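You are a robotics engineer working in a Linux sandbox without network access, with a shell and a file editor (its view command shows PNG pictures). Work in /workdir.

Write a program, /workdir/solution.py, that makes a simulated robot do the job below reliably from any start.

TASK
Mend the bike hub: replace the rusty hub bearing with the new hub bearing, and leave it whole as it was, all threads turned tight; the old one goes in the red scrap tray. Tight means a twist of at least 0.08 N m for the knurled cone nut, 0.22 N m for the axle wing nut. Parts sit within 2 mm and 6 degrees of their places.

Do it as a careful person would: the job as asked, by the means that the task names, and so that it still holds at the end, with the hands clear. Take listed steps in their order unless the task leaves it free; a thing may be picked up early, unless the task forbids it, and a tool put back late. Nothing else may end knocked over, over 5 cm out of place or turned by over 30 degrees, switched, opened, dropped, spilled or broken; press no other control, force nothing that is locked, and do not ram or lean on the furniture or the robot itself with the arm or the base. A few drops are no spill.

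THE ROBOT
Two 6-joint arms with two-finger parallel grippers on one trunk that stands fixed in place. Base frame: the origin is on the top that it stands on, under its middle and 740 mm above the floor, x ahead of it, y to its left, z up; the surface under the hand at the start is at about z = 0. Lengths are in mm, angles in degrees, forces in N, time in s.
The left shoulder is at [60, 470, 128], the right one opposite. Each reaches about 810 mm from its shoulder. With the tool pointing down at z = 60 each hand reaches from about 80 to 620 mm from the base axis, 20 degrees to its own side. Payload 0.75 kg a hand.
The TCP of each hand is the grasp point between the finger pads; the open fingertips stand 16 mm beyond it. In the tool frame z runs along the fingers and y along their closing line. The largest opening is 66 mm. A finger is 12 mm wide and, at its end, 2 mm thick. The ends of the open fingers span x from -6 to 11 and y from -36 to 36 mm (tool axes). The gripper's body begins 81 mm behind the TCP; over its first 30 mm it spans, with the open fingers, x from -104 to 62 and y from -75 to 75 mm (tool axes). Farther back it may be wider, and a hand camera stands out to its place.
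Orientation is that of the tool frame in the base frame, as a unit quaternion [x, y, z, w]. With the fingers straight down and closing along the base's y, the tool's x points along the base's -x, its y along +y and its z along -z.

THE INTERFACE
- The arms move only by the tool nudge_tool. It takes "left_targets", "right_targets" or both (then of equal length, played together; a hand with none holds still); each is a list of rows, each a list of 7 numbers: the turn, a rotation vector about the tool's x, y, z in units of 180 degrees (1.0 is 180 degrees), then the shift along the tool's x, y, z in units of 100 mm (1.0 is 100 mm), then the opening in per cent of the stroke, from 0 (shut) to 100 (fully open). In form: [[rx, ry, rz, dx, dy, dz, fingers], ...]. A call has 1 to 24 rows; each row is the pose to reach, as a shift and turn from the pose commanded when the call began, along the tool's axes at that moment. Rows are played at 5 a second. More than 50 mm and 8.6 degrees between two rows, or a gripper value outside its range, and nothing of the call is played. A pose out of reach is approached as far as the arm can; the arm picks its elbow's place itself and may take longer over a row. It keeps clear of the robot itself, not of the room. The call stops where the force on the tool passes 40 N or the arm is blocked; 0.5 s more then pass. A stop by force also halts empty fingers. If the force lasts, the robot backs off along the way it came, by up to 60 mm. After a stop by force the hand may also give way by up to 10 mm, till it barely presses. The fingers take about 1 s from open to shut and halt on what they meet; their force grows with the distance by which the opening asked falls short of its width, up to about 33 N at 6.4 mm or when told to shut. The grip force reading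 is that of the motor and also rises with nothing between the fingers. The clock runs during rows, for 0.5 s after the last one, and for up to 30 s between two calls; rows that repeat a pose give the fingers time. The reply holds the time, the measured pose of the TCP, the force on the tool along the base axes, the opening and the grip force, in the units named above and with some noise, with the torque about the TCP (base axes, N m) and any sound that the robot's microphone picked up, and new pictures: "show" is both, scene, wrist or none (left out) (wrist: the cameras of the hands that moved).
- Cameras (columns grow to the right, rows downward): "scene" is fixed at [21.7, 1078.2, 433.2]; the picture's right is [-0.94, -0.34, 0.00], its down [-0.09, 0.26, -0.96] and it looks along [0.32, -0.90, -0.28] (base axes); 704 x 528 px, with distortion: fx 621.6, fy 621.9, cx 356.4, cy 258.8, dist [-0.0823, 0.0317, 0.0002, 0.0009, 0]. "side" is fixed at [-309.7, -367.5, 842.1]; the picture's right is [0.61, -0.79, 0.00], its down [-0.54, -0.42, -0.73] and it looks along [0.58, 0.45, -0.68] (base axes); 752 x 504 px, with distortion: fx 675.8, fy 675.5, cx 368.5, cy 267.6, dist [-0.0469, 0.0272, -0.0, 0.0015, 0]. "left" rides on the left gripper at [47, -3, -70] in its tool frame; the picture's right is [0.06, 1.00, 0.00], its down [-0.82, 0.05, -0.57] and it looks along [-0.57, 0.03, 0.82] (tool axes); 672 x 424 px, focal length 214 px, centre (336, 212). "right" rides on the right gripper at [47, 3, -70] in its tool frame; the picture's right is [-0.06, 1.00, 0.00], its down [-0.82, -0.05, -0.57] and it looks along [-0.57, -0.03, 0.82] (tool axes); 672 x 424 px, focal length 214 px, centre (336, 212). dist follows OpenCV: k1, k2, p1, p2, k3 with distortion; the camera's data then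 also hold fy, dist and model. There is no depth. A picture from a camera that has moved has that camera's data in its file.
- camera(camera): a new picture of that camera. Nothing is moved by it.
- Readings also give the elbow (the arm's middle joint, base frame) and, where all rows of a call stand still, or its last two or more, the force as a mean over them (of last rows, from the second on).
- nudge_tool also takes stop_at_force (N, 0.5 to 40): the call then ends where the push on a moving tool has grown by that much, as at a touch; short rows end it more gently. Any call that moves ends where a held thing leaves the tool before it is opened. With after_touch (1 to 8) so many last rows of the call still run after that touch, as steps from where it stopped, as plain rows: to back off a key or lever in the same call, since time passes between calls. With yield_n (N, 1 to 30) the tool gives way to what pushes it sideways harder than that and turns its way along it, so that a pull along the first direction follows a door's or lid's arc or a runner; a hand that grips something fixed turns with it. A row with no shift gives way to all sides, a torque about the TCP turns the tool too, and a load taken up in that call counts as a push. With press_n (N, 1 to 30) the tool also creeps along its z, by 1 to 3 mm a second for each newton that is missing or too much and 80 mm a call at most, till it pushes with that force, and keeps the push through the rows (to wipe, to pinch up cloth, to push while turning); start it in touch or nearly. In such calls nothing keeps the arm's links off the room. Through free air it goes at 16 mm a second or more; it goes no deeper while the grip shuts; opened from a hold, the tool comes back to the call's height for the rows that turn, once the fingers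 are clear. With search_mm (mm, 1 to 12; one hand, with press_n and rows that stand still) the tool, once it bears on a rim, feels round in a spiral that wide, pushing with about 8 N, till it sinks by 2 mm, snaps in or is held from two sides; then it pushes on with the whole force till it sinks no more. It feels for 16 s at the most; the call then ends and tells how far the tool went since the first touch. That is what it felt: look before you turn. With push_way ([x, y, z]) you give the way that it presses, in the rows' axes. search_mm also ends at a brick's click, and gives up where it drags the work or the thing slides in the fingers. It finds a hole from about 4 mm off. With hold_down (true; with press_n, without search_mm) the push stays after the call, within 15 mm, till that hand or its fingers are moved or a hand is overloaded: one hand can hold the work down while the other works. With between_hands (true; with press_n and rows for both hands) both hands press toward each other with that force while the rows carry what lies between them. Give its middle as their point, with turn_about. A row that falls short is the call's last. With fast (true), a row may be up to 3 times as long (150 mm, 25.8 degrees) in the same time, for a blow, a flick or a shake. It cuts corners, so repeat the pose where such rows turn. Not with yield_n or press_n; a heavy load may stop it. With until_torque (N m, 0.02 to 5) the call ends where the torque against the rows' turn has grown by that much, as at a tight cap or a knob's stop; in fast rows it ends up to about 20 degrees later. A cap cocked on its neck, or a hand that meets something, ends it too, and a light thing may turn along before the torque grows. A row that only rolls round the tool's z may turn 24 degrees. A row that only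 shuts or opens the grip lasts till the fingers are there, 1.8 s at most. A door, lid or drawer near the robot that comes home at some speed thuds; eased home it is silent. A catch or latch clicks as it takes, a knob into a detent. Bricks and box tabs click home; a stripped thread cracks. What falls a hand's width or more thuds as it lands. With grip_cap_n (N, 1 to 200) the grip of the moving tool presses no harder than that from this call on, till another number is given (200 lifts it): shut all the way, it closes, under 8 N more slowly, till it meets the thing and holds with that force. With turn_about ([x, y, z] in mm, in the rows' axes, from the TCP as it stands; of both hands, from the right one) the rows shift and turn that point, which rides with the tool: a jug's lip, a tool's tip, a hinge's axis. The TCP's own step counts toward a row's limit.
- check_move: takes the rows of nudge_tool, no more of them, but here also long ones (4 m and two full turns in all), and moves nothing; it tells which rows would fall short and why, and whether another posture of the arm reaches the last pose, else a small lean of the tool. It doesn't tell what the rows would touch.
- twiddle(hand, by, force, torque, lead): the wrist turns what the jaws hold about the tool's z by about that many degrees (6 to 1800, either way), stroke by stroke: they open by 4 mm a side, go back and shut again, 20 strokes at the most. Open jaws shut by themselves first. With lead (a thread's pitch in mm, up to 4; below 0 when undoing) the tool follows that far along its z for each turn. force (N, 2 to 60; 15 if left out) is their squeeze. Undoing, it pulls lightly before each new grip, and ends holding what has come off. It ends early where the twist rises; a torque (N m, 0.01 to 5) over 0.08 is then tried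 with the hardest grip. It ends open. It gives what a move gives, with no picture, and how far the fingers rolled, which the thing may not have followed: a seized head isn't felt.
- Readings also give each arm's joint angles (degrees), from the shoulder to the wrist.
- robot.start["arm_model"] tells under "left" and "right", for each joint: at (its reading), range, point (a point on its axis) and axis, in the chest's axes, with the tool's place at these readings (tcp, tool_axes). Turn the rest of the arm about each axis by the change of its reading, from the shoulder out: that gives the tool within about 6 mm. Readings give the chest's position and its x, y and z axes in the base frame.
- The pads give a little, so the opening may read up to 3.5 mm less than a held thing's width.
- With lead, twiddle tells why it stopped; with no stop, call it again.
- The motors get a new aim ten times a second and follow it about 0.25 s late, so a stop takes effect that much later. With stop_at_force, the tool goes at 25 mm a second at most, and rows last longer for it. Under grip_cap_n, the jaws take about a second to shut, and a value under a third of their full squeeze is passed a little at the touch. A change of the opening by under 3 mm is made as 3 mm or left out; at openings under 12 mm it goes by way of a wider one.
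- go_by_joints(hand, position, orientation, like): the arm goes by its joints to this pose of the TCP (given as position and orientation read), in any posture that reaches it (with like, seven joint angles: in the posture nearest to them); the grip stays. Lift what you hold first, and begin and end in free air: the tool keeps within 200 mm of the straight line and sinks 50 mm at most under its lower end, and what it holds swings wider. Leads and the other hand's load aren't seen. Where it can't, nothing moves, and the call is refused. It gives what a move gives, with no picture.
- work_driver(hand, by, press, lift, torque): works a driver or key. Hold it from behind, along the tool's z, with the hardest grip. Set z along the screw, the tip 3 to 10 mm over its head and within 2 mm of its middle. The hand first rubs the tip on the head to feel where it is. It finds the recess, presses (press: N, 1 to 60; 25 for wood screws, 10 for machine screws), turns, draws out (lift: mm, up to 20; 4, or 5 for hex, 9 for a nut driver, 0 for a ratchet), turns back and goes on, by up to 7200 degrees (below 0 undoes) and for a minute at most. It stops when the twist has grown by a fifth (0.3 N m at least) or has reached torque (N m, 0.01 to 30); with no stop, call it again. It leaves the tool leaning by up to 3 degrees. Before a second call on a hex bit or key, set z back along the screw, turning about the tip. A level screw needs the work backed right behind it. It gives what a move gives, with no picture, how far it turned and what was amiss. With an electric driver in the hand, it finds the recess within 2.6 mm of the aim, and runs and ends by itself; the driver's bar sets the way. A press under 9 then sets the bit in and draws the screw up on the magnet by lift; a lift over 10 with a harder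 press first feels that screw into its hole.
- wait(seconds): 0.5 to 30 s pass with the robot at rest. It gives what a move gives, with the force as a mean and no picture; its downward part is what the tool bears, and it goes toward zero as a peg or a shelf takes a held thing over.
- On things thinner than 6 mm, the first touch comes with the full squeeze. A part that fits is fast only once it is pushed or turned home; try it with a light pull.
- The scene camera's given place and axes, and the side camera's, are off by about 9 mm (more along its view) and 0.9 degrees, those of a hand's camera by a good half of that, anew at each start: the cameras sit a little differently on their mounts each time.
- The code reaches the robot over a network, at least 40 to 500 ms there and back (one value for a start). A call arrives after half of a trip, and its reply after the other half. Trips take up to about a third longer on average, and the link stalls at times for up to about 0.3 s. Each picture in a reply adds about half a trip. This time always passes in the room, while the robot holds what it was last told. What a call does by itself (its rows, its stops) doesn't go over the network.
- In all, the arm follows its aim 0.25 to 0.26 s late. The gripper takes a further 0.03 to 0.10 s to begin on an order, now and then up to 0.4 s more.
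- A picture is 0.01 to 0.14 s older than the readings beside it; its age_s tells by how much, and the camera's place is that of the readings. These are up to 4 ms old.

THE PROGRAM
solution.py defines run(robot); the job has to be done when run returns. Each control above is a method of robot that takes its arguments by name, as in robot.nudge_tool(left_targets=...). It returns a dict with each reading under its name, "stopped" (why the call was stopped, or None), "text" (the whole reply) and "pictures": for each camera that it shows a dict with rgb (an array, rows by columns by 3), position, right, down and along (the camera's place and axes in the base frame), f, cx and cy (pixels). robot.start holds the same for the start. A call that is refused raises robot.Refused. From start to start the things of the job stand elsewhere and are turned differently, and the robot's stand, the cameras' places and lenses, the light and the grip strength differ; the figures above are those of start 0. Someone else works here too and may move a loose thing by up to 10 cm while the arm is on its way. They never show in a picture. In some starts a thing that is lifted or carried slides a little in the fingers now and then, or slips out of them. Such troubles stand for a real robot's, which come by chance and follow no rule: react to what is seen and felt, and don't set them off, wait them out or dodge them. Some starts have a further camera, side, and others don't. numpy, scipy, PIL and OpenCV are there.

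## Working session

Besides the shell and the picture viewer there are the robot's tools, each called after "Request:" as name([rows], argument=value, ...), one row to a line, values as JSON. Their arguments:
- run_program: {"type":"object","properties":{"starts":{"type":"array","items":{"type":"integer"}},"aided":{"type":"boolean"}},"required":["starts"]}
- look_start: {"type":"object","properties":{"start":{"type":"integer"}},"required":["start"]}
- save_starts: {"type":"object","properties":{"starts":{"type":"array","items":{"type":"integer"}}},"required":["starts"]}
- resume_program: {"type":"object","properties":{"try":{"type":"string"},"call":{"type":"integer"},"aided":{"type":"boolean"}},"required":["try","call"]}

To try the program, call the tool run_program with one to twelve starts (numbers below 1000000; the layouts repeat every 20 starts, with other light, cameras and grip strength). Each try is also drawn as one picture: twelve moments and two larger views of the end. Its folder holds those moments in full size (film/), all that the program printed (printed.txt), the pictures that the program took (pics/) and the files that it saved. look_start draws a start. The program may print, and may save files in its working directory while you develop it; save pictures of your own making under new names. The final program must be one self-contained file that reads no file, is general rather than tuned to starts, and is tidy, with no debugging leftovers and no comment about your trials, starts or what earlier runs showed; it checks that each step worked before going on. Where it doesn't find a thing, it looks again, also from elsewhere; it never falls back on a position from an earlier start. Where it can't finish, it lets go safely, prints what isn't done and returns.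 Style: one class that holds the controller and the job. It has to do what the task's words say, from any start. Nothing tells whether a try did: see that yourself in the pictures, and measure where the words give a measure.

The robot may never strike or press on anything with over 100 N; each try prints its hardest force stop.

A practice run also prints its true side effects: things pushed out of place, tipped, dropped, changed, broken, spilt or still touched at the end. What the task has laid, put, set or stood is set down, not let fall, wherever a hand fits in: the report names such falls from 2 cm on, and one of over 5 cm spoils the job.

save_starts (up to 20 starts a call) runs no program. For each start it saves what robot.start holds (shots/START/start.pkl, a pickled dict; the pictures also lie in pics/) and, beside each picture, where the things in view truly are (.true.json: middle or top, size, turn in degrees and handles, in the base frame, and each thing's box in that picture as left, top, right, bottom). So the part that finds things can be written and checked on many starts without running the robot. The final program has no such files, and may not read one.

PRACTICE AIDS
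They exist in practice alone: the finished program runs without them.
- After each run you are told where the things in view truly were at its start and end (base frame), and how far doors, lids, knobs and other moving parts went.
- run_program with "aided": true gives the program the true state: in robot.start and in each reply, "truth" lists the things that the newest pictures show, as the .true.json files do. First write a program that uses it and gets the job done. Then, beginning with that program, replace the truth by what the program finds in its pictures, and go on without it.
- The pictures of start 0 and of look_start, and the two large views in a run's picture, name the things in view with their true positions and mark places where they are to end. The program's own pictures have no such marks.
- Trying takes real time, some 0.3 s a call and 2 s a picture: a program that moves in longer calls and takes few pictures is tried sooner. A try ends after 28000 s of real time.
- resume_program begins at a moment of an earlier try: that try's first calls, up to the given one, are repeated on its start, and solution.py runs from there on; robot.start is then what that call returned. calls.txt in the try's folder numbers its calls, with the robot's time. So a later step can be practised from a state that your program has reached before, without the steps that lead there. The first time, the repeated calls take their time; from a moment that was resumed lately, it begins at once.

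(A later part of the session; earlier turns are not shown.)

View /workdir/tmp/a.png

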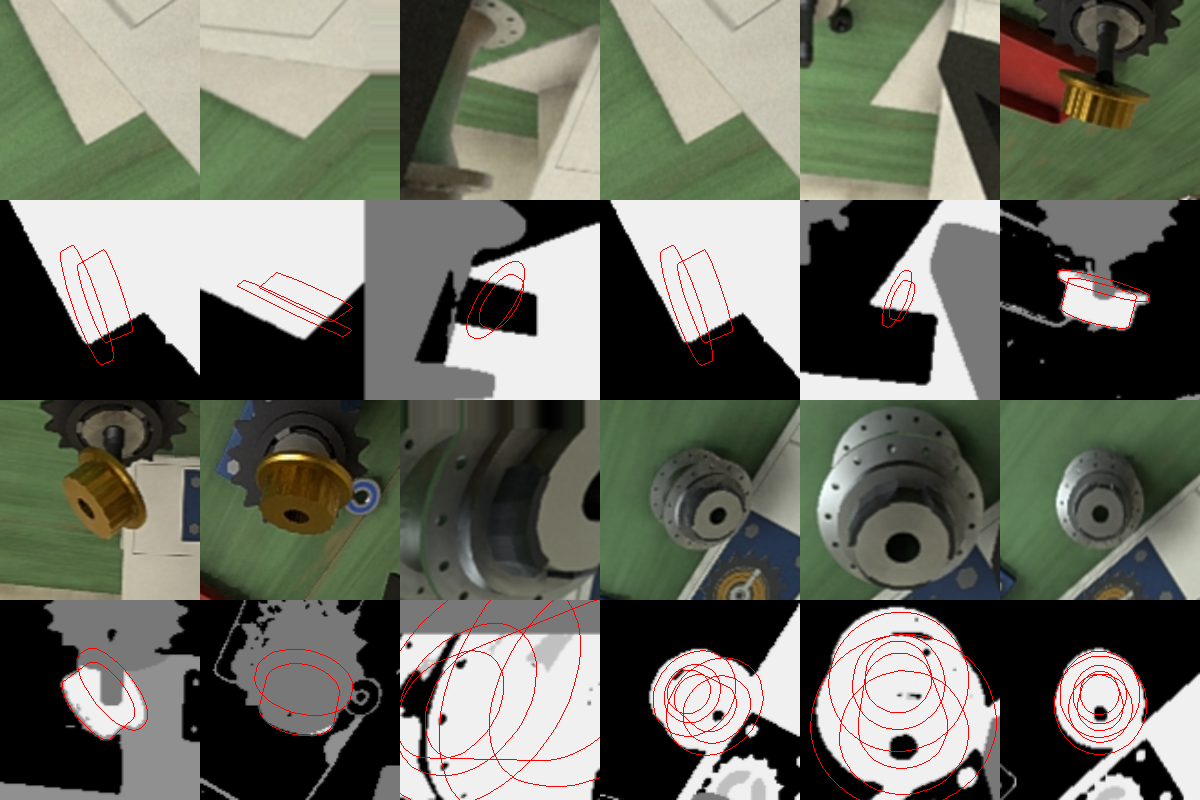

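```bash
cd /workdir; ls; ls dev tmp runs | head -150; wc -l dev/job.py dev/rig.py
```

```text
dev
pics
resume.txt
rs.sh
runs
shots
show.py
solution.py
start0
tmp
tools.py
dev:
__pycache__
arm.py
ba.py
ba2.py
core.py
ctl.py
exp.py
harness.py
job.py
job_v5.py
model0.py
rig.py
shapes.py
vis.py

runs:
002_start0
003_start0
004_start0
005_start0
006_start0
007_start0
008_start0
009_start0
010_start0
011_start0
012_start0
013_start0
014_start0
015_start0
016_start0
017_start0
018_start0
019_start0
020_start0
021_start0
022_start0
023_start0
024_start0
025_start0
026_start0
027_start11
027_start13
027_start14
027_start16
027_start17
027_start18
027_start19
027_start2
027_start3
027_start5
027_start6
027_start9
028_start0
028_start14
028_start6
029_start0
030_start0
031_start0
032_start11
032_start14
032_start19
032_start2
032_start3
032_start6
033_start6
034_start6
035_start6
036_start6

tmp:
a.png
b.png
ba0.py
c.pkl
c.png
cal1.py
cal2.py
cal3.py
cal4.py
col.py
e1.py
e2.py
ed.py
fr.py
hand.py
kp.py
lay.py
ls.py
ortho.py
p.pkl
r007.png
r014.png
r015.png
r016.png
t1.py
t2.py
t3.py
t4.py
t5.py
t_h.py
t_sil.py
trace.txt
z.py
 1742 dev/job.py
   69 dev/rig.py
 1811 total
```

```bash
cd /workdir; sed -n 1,520p dev/job.py
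```

```text
"""Replaces the bearing of a bike hub that stands upright on its axle.

The left arm does all the work. Its hand camera fits edge models of the parts to find them and, with a
Kalman filter, to calibrate the arm at the hub. Lengths are in mm, angles in degrees.
"""
from types import SimpleNamespace

import cv2
import numpy as np
from scipy import ndimage
from scipy.spatial.transform import Rotation

# ---------------------------------------------------------------- rigid motions

UP = np.array([0.0, 0.0, 1.0])
FINGERS_DOWN = np.diag([-1.0, 1.0, -1.0])


def rot(vector):
    return cv2.Rodrigues(np.asarray(vector, float))[0]


def rotvec(matrix):
    return Rotation.from_matrix(matrix[:3, :3]).as_rotvec()


def pose(place=(0, 0, 0), turn=None):
    frame = np.eye(4)
    frame[:3, 3] = place
    if turn is not None:
        frame[:3, :3] = turn
    return frame


def inverse(frame):
    return pose(-frame[:3, :3].T @ frame[:3, 3], frame[:3, :3].T)


def apply(frame, points):
    return np.asarray(points, float) @ frame[:3, :3].T + frame[:3, 3]


def nudge(step):
    """A small motion: a shift and a rotation vector."""
    return pose(step[:3], rot(np.radians(step[3:6])))


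def step_of(frame):
    return np.r_[frame[:3, 3], np.degrees(rotvec(frame))]


def miss_of(frame, target):
    return np.r_[target[:3, 3] - frame[:3, 3], np.degrees(rotvec(target[:3, :3] @ frame[:3, :3].T))]


def spin(degrees):
    return rot(UP * np.radians(degrees))


def upright(x=0.0, y=0.0, z=0.0, turn=0.0):
    return pose((x, y, z), spin(turn))


def raised(frame, by):
    return pose(frame[:3, 3] + UP * by, frame[:3, :3])


def hand_turn(heading, tilt=0.0):
    """Fingers down, then swung by `tilt` toward `heading`; the camera looks along `heading`."""
    return spin(heading) @ rot([0, -np.radians(tilt), 0]) @ FINGERS_DOWN


def turn_of(frame):
    """The turn of a part, or the heading of the hand."""
    return np.degrees(np.arctan2(-frame[0, 1], frame[1, 1]))


def tilt_of(frame):
    return np.degrees(np.arccos(min(abs(frame[2, 2]), 1)))


def lean_of(frame):
    """How far a part is from standing upright."""
    return np.degrees(np.arccos(np.clip(frame[2, 2], -1, 1)))


def wrap(angle, period=360.0):
    return (angle + period / 2) % period - period / 2


def unit(vectors):
    return vectors / (np.linalg.norm(vectors, axis=-1, keepdims=True) + 1e-12)


def lattice(*ranges):
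    return np.stack(np.meshgrid(*ranges, indexing="ij"), -1).reshape(-1, len(ranges))


def around(reach, step):
    return np.arange(-int(reach / step), int(reach / step) + 1) * float(step)


def flat_grid(reach, step):
    return lattice(around(reach, step), around(reach, step), [0])


# ---------------------------------------------------------------- shapes

def polar(radius, degrees, height):
    angle = np.radians(degrees)
    return np.stack(np.broadcast_arrays(radius * np.cos(angle), radius * np.sin(angle), height), -1)


def ring(radius, count=48, centre=(0, 0)):
    return polar(radius, np.arange(count) * 360 / count, 0)[:, :2] + centre


def oblong(half_x, half_y, centre=(0, 0)):
    return np.array([[1, 1], [-1, 1], [-1, -1], [1, -1]]) * [half_x, half_y] + np.array(centre, float)


def toothed(count, root, tip, root_share, tip_share):
    share = np.tile([-root_share, -tip_share, tip_share, root_share], count)
    return polar(np.tile([root, tip, tip, root], count), (np.repeat(np.arange(count), 4) + share) * 360 / count, 0)[:, :2]


def along_outline(outline, pieces, phase):
    side = np.roll(outline, -1, 0) - outline
    share = (np.arange(pieces) + phase) / pieces
    points = outline[:, None] + side[:, None] * share[:, None]
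    return points.reshape(-1, outline.shape[1]), np.repeat(side, pieces, 0)


def solid(outline, low, high, edges="", pieces=1, taper=1.0, bore=0.0):
    """An upright prism or cone. `edges` names those that show: t top, f far top, b near bottom,
    s sides, h bore."""
    centre = outline.mean(0)
    dense = along_outline(outline, max(1, 256 // len(outline)), 0)[0] - centre
    angle = np.arctan2(dense[:, 1], dense[:, 0])
    order = np.argsort(angle)
    corners = np.vstack([np.insert(outline, 2, low, 1), np.insert(centre + (outline - centre) * taper, 2, high, 1)])
    return dict(outline=outline, low=low, high=high, edges=edges, pieces=pieces, taper=taper, bore=bore,
                centre=centre, angle=angle[order], reach=np.hypot(*dense[order].T), corners=corners)


def lumps_of(shape):
    """The corners of each of a shape's bodies."""
    return [body["corners"] for body in shape if "corners" in body]


def wire(corners, pieces, closed=True):
    """Edges without a body, through points in space."""
    points, sides = along_outline(np.array(corners, float), pieces, 0.5)
    count = len(points) if closed else -pieces
    return dict(points=points[:count], sides=sides[:count])


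def moved(shape, turn, height):
    """The shape turned about its axis and raised."""
    frame = upright(0, 0, height, turn)
    return [dict(points=apply(frame, body["points"]), sides=body["sides"] @ frame[:3, :3].T) if "points" in body else
            solid(body["outline"] @ frame[:2, :2].T, body["low"] + height, body["high"] + height,
                  body["edges"], body["pieces"], body["taper"], body["bore"]) for body in shape]


def body_edges(body, eye):
    """Points on the edges of a body, their directions and whether they face the eye."""
    if "points" in body:
        return [(body["points"], body["sides"], np.ones(len(body["points"]), bool))]
    found = []
    centre, low, high = body["centre"], body["low"], body["high"]
    radius = body["reach"].max()
    slope = radius * (body["taper"] - 1) / (high - low)
    for kind in body["edges"]:
        if kind == "s":
            away, count = eye[:2] - centre, body["pieces"] * 4
            half = np.arccos(np.clip((radius + slope * (eye[2] - low)) / (np.hypot(*away) + 1e-9), -1, 1))
            height = low + (high - low) * (np.arange(count) + 0.5) / count
            for angle in np.degrees(np.arctan2(away[1], away[0]) + np.array([half, -half])):
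                points = polar(radius + slope * (height - low), angle, height) + [*centre, 0]
                found.append((points, np.tile(polar(slope, angle, 1), (count, 1)), np.full(count, half > 0.2)))
            continue
        height = low if kind == "b" else high
        outline = centre + (body["outline"] - centre) * (1 if kind == "b" else body["taper"])
        if kind == "h":
            outline = ring(body["bore"], 32)
        points, sides = along_outline(outline, body["pieces"] if len(outline) not in (32, 48) else 1, 0.5)
        facing = ((eye[:2] - points) * unit(sides[:, ::-1] * [1, -1])).sum(1) > slope * (eye[2] - height)
        shown = {"b": facing, "f": ~facing}.get(kind, np.ones(len(points), bool))
        found.append((np.c_[points, np.full(len(points), height)], np.c_[sides, np.zeros(len(points))], shown))
    return found


def hidden(shape, points, eye, grow=-0.35):
    """Which points the shape hides from the eye; all in the shape's frame."""
    blocked = np.zeros(len(points), bool)
    for body in (body for body in shape if "low" in body):
        low, high = body["low"], body["high"]
        height = np.linspace(low + 0.05, high - 0.05, int((high - low) / 2) + 2)
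        share = (height - points[:, 2:]) / (eye[2] - points[:, 2:] + 1e-9)
        cut = points[:, None, :2] + share[..., None] * (eye[:2] - points[:, None, :2]) - body["centre"]
        radius = np.hypot(cut[..., 0], cut[..., 1])
        reach = np.interp(np.arctan2(cut[..., 1], cut[..., 0]), body["angle"], body["reach"])
        reach = reach * (1 + (body["taper"] - 1) * (height - low) / (high - low))
        walled = (radius > body["bore"] - grow) | (body["bore"] == 0)
        blocked |= ((share > 0) & (share < 1) & (radius < reach + grow) & walled).any(1)
    return blocked


def shape_edges(shape, eye):
    found = [edge for body in shape for edge in body_edges(body, eye)]
    points, sides, shown = (np.concatenate(column) for column in zip(*found))
    points, sides = points[shown], unit(sides[shown])
    shown = ~hidden(shape, points, eye)
    return points[shown], sides[shown]


def finger_edges(gap):
    """The straight outlines of both fingertips in the tool frame."""
    lines = [((8.0, 1.34, 16), (13.5, 13.95, -12), 20), ((7.5, 0, 16), (-1.9, -0.1, 16), 10),
             ((-1.9, -0.1, 16), (-14.9, 3.5, -20), 20)]
    points, sides = [], []
    for side in (-1, 1):
        for start, end, count in lines:
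            way = np.subtract(end, start)
            points.append((start + way * np.linspace(0.12, 0.88, count)[:, None] + [0, gap / 2, 0]) * [1, side, 1])
            sides.append(np.tile(way * [1, side, 1], (count, 1)))
    return np.vstack(points), unit(np.vstack(sides))


def hand_points(gap):
    """Points over the hand in the tool frame: rail, bracket, camera, wrist and fingers."""
    boxes = [(-42, 28, 76, -62, -102), (-106, -40, 25, -92, -140), (30, 64, 16, -64, -98), (-35, 35, 35, -110, -240)]
    points = [lattice(np.linspace(back, front, 5), np.linspace(-side, side, side // 9 + 2), np.linspace(near, far, 3))
              for back, front, side, near, far in boxes]
    for z, back, front, thick in ((16, -3, 9, 3), (2, -8, 11, 9), (-12, -13, 14, 15), (-30, -21, 18, 24), (-48, -29, 22, 34)):
        points.append(lattice((back, front), np.outer((-1, 1), (gap / 2, gap / 2 + thick)).ravel(), (z,)))
    return np.vstack(points)


# ---------------------------------------------------------------- the hub

AXLE_TIP, JOURNAL_TOP = 165.0, 138.0
STAND = [solid(oblong(35, 54.8), 0, 8, "fb", 20), solid(oblong(19.8, 27.3), 8, 33.3),
         *(solid(ring(6.3, 6, centre), 8, 12.8, "t", 2) for centre in oblong(23, 43)),
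         solid(ring(8.8), 33.3, 55), solid(ring(4.7), 55, 128, "s", 4), solid(ring(5), 128, 138),
         solid(ring(3.7), 138, 163.5, "s", 3), solid(ring(3.7), 163.5, AXLE_TIP, "f", taper=0.8)]
PLATE_PAINT = [wire(np.c_[oblong(*half), [8] * 4], 8) for half in ((32, 52), (13, 38), (28, 32))]
CONE_PAINT = [wire(polar(radius, np.arange(0, 360, 15), height), 1) for radius, height in ((17.5, 131.3), (13, 144))]
SHELL = [solid(ring(19), 0, 5), solid(ring(28.2), 5, 8.1, "t"), solid(ring(14), 8.1, 49.6),
         solid(ring(28.2), 49.6, 52.65, "t"), solid(ring(19), 52.65, 60), solid(ring(14.15), 60, 72, "th", bore=5.4)]
RIBS = [wire(polar(np.array([14.2, 16, 16]), middle + end, np.array([71.5, 71.5, 61])), 4, closed=False)
        for middle in (90, 210, 330) for end in (-37, 37)]
SPROCKET = [solid(toothed(16, 29.06, 34.45, 0.34, 0.05), 0, 3.5, "fb", 2, bore=17.13),
            solid(ring(21.8), 3.5, 12, "th", bore=17.13)]
LUGS = [wire(polar(np.array([17.2, 14.6, 14.6, 17.2]), middle + np.array([-11, -13, 13, 11]), 12), 4, closed=False)
        for middle in (30, 150, 270)]
WING_BODY = solid(ring(8.63), 0, 10.3, "th", taper=0.915, bore=4.15)
WINGS = [body for side in (-1, 1) for body in (
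    wire(np.array([(7.4, 2.2, 10.3), (17.85, 2.2, 19), (17.85, -2.2, 19), (7.4, -2.2, 10.3)]) * [side, 1, 1], 5),
    solid(oblong(2.5, 2.2, (side * 10.5, 0)), 3, 10.8), solid(oblong(5, 2.2, (side * 18, 0)), 8, 15))]


WING_LUMPS = [np.array([(x * side, y, z) for x, z in ((5, 8.3), (17.85, 19), (23, 12.9), (8, 0.4)) for y in (-2.2, 2.2)])
              for side in (-1, 1)]


def part(**figures):
    """A part of the hub.

    seat: its height on the axle; rest: where it is let go there; shoulders: heights at which it may catch on its
    way down. tip: height of the fingertips over its bottom; width, opening: finger gap on it and round it;
    grips: first and step of the headings that suit it; pinch: height, offset and width of the grip that turns it
    over. paint: colour, radius and height of a ring on its top. shape, plain, lumps: its edge model with and
    without what depends on its turn, and its convex pieces; turn_steps: spans and steps in which its turn is
    sought. Nuts have a pitch, the height at which the thread takes, the hand's stroke and a twist to tighten with.
    """
    plain = figures.get("plain", figures["shape"])
    usual = dict(rest=figures["seat"], shoulders=(AXLE_TIP,), grips=(0, 15), plain=plain, lumps=lumps_of(plain),
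                 turn_steps=(), two_faced=False, pitch=0.0, entry=0.0, middle=UP * figures["height"] / 2)
    return SimpleNamespace(**(usual | figures))


PARTS = dict(
    old=part(label="rusty bearing", seat=55, radius=14.3, height=9, bore=5.2, two_faced=True,
             tip=-5.0, width=28.2, opening=46, pinch=(4.5, 0, 28.2), paint=("rust", 12, 9),
             shape=[solid(ring(14.3), 0, 9, "bsfh", bore=5.2)]),
    new=part(label="new bearing", seat=55, rest=136, radius=14.3, height=9, bore=5, two_faced=True,
             tip=1.5, width=28.2, opening=44, pinch=(4.5, 0, 28.2), paint=("blue", 10.1, 9),
             shape=[solid(ring(14.3), 0, 8.9, bore=5), solid(ring(11.95), 8.9, 9, "th", bore=8.23)]),
    shell=part(label="hub shell", seat=57, radius=28.2, height=72, bore=5.4,
               tip=61.5, width=33.2, opening=50, grips=(30, 60), pinch=(1, 0, 38), paint=("grey", 10, 72),
               shape=SHELL + RIBS, plain=SHELL, turn_steps=((120, 3),)),
    sprocket=part(label="sprocket", seat=117, shoulders=(129,), radius=34.5, height=12, bore=17,
                  tip=4.8, width=41.8, opening=58, pinch=(3.5, 24.5, 20), paint=("grey", 19.5, 12),
                  shape=SPROCKET + LUGS, plain=[solid(ring(34.5), 0, 3.5, bore=17.13), solid(ring(21.8), 3.5, 12, bore=17.13)],
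                  lumps=lumps_of([solid(ring(32), 0, 3.5), SPROCKET[1]]), turn_steps=((22.5, 2.5), (360, 22.5))),
    cone=part(label="cone nut", seat=129, shoulders=(AXLE_TIP, 138), radius=19.7, height=15, bore=5.1,
              tip=4.8, width=28.8, opening=44, pinch=(2.5, 0, 38.5), paint=("gold", 10, 15),
              shape=[solid(ring(19.72), 0, 2.2, "fb"), solid(ring(14.85), 2.2, 15, "th", bore=5.14)],
              pitch=1.0, entry=135, stroke=320, twist=0.24),
    spacer=part(label="spacer", seat=144, radius=10.8, height=12, bore=4.5, two_faced=True,
                tip=2.5, width=20.4, opening=38, pinch=(6, 0, 20.4), paint=("grey", 7.8, 12),
                shape=[solid(ring(10.75), 0, 12, "bsf", bore=4.5)]),
    wing=part(label="wing nut", seat=156, radius=23, height=19, bore=4.1,
              tip=2.5, width=15.2, opening=60, grips=(0, 180), pinch=(13, 0, 44.5), paint=("grey", 6, 10.3),
              shape=[WING_BODY] + WINGS, plain=[WING_BODY], lumps=[WING_BODY["corners"]] + WING_LUMPS,
              turn_steps=((180, 5),), pitch=1.25, entry=163.6, stroke=180, twist=0.42))
OVER_BEARING = ["shell", "sprocket", "cone", "spacer", "wing"]
TRAY = SimpleNamespace(half=np.array([70, 55]), rim=25, floor=4)

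# ---------------------------------------------------------------- pictures


def project(view, points):
    """Pixels of points given in the camera's frame."""
    return points[..., :2] / np.maximum(points[..., 2:], 1e-3) * view.f + view.centre


def sample(view, mask, points):
    """A mask at points given in the camera's frame; what is out of sight counts as unset."""
    column, row = np.moveaxis(np.clip(project(view, points) + 0.5, 0, np.array(mask.shape[::-1]) - 1).astype(int), -1, 0)
    return (mask * view.clear)[row, column] * (points[..., 2] > 10)


def colour_masks(rgb):
    """Sorts the pixels by their colour, measured against that of the green table."""
    level = np.log(cv2.GaussianBlur(rgb.astype(np.float32), (0, 0), 0.8) + 6)
    over_red, over_blue = level[..., 1] - level[..., 0], level[..., 1] - level[..., 2]
    green = (over_red > 0.08) & (over_blue > 0.2)
    if green.any():
        over_red, over_blue = over_red - np.median(over_red[green]), over_blue - np.median(over_blue[green])
    table = (over_red > -0.15) & (over_red < 0.2) & (over_blue > -0.17) & (over_blue < 0.3)
    glare = ~table & (rgb.max(2) > min(230, 1.6 * np.median(rgb[..., 1][green]) if green.any() else 255))
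    return dict(table=table, glare=glare, grey=~table & (np.hypot(over_red + 0.26, over_blue + 0.22) < 0.2), blue=over_blue < -0.4,
                gold=(over_red < -0.3) & (over_blue > 0.2), red=(over_red < -0.75) & (over_blue < 0.1),
                rust=(over_red < -0.36) & (over_red > -0.85) & (np.abs(over_blue) < 0.3))


def stress_hue(colours):
    """Relative colours with hue stressed over brightness, so that shadows count little."""
    grey = colours.mean(-1, keepdims=True)
    return (colours - grey) * 2.0 + grey * 0.6


def make_view(picture, joints, gap):
    soft = cv2.GaussianBlur(picture["rgb"].astype(np.float32) + 12, (0, 0), 0.6)
    softer = cv2.GaussianBlur(stress_hue(np.log(soft)), (0, 0), 1.0)
    return SimpleNamespace(soft=soft, slopes=[cv2.Sobel(softer, -1, 1 - k, k) / 8 for k in (0, 1)],
                           colours=colour_masks(picture["rgb"]), f=picture["f"], joints=joints, gap=gap,
                           centre=np.array([picture["cx"], picture["cy"]]) - 0.5)


def edge_profiles(view, pixels, normals, span, step=0.5):
    """The strength of colour change across each point, for offsets along its normal."""
    offsets = np.arange(-span - step, span + step * 1.5, step)
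    colours = 0
    for aside in (-0.8, 0, 0.8):
        at = pixels[:, None] + normals[:, None] * offsets[:, None] + aside * normals[:, None, ::-1] * [-1, 1]
        colours += cv2.remap(view.soft, at.astype(np.float32), None, cv2.INTER_CUBIC, borderMode=cv2.BORDER_REPLICATE)
    colours = stress_hue(colours / colours.mean(1, keepdims=True))
    return offsets[1:-1], np.linalg.norm(colours[:, 2:] - colours[:, :-2], axis=2) / (2 * step)


def edge_pixels(view, frame, points, sides):
    pixels = project(view, apply(frame, points))
    return pixels, unit((project(view, apply(frame, points + sides * 0.1)) - pixels)[:, ::-1] * [1, -1])


def fit_edges(view, outline, frame, cover, guess=None, spans=(4, 3, 2)):
    """Moves a model onto the edges in a picture.

    The model is expected at `frame` in the camera's frame, with covariance `cover`; `outline(frame)` gives
    its visible edge points and their directions. Returns the step from there, the information gained on
    it and the share of points that lie on an edge.
    """
    step = np.zeros(6) if guess is None else step_of(inverse(frame) @ guess)
    prior, gained = np.linalg.inv(cover), np.zeros((6, 6))
    for span in spans + (None,):
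        points, sides = outline(frame @ nudge(step))
        if len(points) < 12:
            return step, gained, 0.0
        pixels, normals = edge_pixels(view, frame @ nudge(step), points, sides)
        offsets, strength = edge_profiles(view, pixels, normals, span or 2)
        if span is None:
            matched = (np.abs(offsets[strength.argmax(1)]) <= 1) & (strength.max(1) > 0.05)
            view.drawn.append((pixels, matched))  # DEV
            return step, gained, matched.mean()
        slopes = np.stack([((project(view, apply(frame @ nudge(step + d), points)) - pixels) * normals).sum(1) * 1e3
                           for d in np.eye(6) * 1e-3], 1)
        appeal = (strength ** 3 / (strength ** 2 + 0.15 ** 2) / (strength.max(1, keepdims=True) + 1e-6)) ** 2
        move = np.zeros(6)
        for width in np.geomspace(span * 0.6, max(span * 0.2, 0.6), 8):
            weight = appeal * np.exp(-0.5 * ((offsets - (slopes @ move)[:, None]) / width) ** 2)
            total = weight.sum(1) + 1e-9
            trust = total / (total + 0.5) / (width * 1.5) ** 2
            gained = slopes.T @ (slopes * trust[:, None])
            move = np.linalg.solve(gained + prior, slopes.T @ (trust * (weight @ offsets) / total) - prior @ step)
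        step = step + move


def best_placing(view, outline, frames, shifts, paint=None):
    """Of all frames and shifts, both in the camera's frame, the pair that puts a model best on the edges.

    `paint` gives a colour and a function from a frame to the points that should have it.
    """
    best, top = frames[0], 0.0
    for frame in frames:
        points, sides = outline(frame)
        if len(points) < 12:
            continue
        normals = edge_pixels(view, frame, points, sides)[1].astype(np.float32)
        at = project(view, apply(frame, points) + shifts[:, None]).astype(np.float32)
        across = sum(cv2.remap(view.slopes[k], at, None, cv2.INTER_LINEAR) * normals[:, k, None] for k in (0, 1))
        score = np.minimum(np.linalg.norm(across, axis=2), 0.15).mean(1)
        if paint:
            spots = apply(frame, paint[1](frame)[0]) + shifts[:, None]
            score += 0.12 * sample(view, view.colours[paint[0]], spots).sum(1) / max(spots.shape[1], 1)
        if score.max() > top:
            best, top = pose(shifts[score.argmax()]) @ frame, score.max()
    return best


def silhouette(outlines, corner, size):
    """A picture of this corner and size, in which the convex hulls of some sets of pixels are filled."""
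    canvas = np.zeros(size[::-1], np.uint8)
    for outline in outlines:
        hull = cv2.convexHull(np.round(np.clip(outline - corner, -2e3, 2e3) * 16).astype(np.int32))
        cv2.fillConvexPoly(canvas, hull, 255, cv2.LINE_8, 4)
    return canvas.astype(np.float32) / 255


def place_silhouette(view, evidence, this, frame, blur, reach):
    """Slides a part's silhouette over the evidence for it. Returns the best score and the shift in pixels."""
    middle = apply(frame, this.middle)
    if middle[2] < 50 or (np.abs(project(view, middle) - view.centre) > view.centre).any():
        return 0.0, np.zeros(2)
    outlines = [project(view, apply(frame, lump)) for lump in this.lumps]
    corner = np.vstack(outlines).min(0).astype(int) - int(2.5 * blur)
    size = np.vstack(outlines).max(0).astype(int) + int(2.5 * blur) + 2 - corner
    ends = [project(view, apply(frame, polar(this.bore, np.arange(0, 360, 20), z))) for z in (0, this.paint[2])]
    body = silhouette(outlines, corner, size) * (1 - silhouette(ends[:1], corner, size) * silhouette(ends[1:], corner, size))
    rim = body - cv2.GaussianBlur(body, (0, 0), blur)
    slack = int(reach * view.f / middle[2]) + 1
    patch = cv2.getRectSubPix(evidence, (size + 2 * slack).tolist(), (corner + (size - 1) / 2).tolist())
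    scores = cv2.matchTemplate(patch, 0.75 * rim / np.abs(rim).sum() + 0.25 * body / body.sum(), cv2.TM_CCORR)
    _, best, _, at = cv2.minMaxLoc(scores)
    return best, np.subtract(at, slack)


def all_turns(this):
    """Turns that point a part's axis all ways, about 20 degrees apart."""
    spins = range(0, 180, 20) if this.grips[1] == 180 else [0]
    return [spin(heading) @ rot([0, np.radians(tilt), 0]) @ spin(turn)
            for tilt in np.arange(0, 91 if this.two_faced else 181, 18)
            for heading in np.linspace(0, 360, int(18 * np.sin(np.radians(tilt))) + 1, endpoint=False) for turn in spins]


# ---------------------------------------------------------------- the robot

JOINTS = [0, 1, 3, 4, 5, 6]
SLACK = np.array([0.15, 0.65, 0.35, 0.18, 0.25, 0.15])
ROLL_END = 162.0
SWING = 14.0
RIGHT_HAND_REST = np.array([300.0, -470.0, 325.0])
SURVEY_PLACES = np.array([(160, 160), (170, 320), (300, 40), (150, -20), (320, 200), (250, -150)])
CRUISE_HEIGHT = 197.0

# The filter's state: joint offsets, joint sag, camera mount, arm base, the hub's x, y and turn, and a rest
# that holds only near the present posture.
OFFSET, SAG, MOUNT, BASE, HUB, LOCAL = (slice(*ends) for ends in ((0, 6), (6, 12), (12, 18), (18, 24), (24, 27), (27, 33)))
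SPREAD = np.r_[[1.5] * 6, 0.01, 0.3, 0.4, 1, 1, 0.01, 7, 7, 7, 0.6, 0.6, 0.6, 0.1, 0.1, 4, 0.3, 0.3, 0.01,
               20, 20, 4, 0.8, 0.8, 0.8, 0.15, 0.15, 0.15]

# The map of heights over the table: first cell, cell size and cell count along x, y and z.
MAP_START, MAP_STEP, MAP_SIZE = np.array([-140, -400, 0]), np.array([4, 4, 8]), (180, 240, 36)
MAP_CELLS = (lattice(np.arange(MAP_SIZE[0]), np.arange(MAP_SIZE[1])) * MAP_STEP[:2] + MAP_START[:2]).reshape(*MAP_SIZE[:2], 2)
TRUNK = [((0, 0), 46, 85)] + [((-0.5 * (top - 100), 0), 28, top) for top in range(120, 300, 30)]


class HubMender:
    """Controls the left arm and does the job. A step that fails raises RuntimeError and is tried again."""

    def __init__(self, robot):
        self.robot, self.reply = robot, robot.start
        model, chest = robot.start["arm_model"]["left"], np.array(robot.start["chest position"])
        self.home = np.array(model["at"])[JOINTS]
        self.limits = np.array(model["range"])[JOINTS]
        self.pivots = np.array(model["point"])[JOINTS] + chest
        self.axes = unit(np.array(model["axis"])[JOINTS])
        self.home_tool = pose(model["tcp"] + chest, Rotation.from_matrix(np.transpose(model["tool_axes"])).as_matrix())
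        picture = robot.start["pictures"]["left"]
        axes = Rotation.from_matrix(np.transpose([picture[key] for key in ("right", "down", "along")])).as_matrix()
        self.given_mount = inverse(self.read_pose("left")) @ pose(picture["position"], axes)
        self.state, self.cover = np.zeros(len(SPREAD)), np.diag(SPREAD ** 2)
        self.joints = self.filtered_at = self.read_joints()
        self.slack, self.opening = SLACK.copy(), 66.0
        self.resync()
        self.stack = {name: PARTS[name].seat for name in ["old"] + OVER_BEARING}
        self.turns, self.loose, self.tight = {}, {}, set()
        self.held = self.grasp = self.first_grasp = self.tray = self.heights = self.fixed_rooms = None
        self.width, self.idle_twist, self.failures, self.last_place = 0.0, 0.05, 0, None

    # ------------------------------------------------------------ arm model

    def chain(self, joints):
        """The tool's pose as the robot reads it, with each joint's pivot and axis."""
        turn, shift, pivots, axes = np.eye(3), np.zeros(3), [], []
        for pivot, axis, angle in zip(self.pivots, self.axes, np.radians(joints - self.home)):
            pivots.append(turn @ pivot + shift)
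            axes.append(turn @ axis)
            local = rot(axes[-1] * angle)
            turn, shift = local @ turn, local @ (shift - pivots[-1]) + pivots[-1]
        return pose(shift, turn) @ self.home_tool, np.array(pivots), np.array(axes)

    def jacobian(self, joints):
        tool, pivots, axes = self.chain(joints)
        return np.vstack([np.radians(np.cross(axes, tool[:3, 3] - pivots).T), axes.T])

    def weight_torques(self, joints):
```

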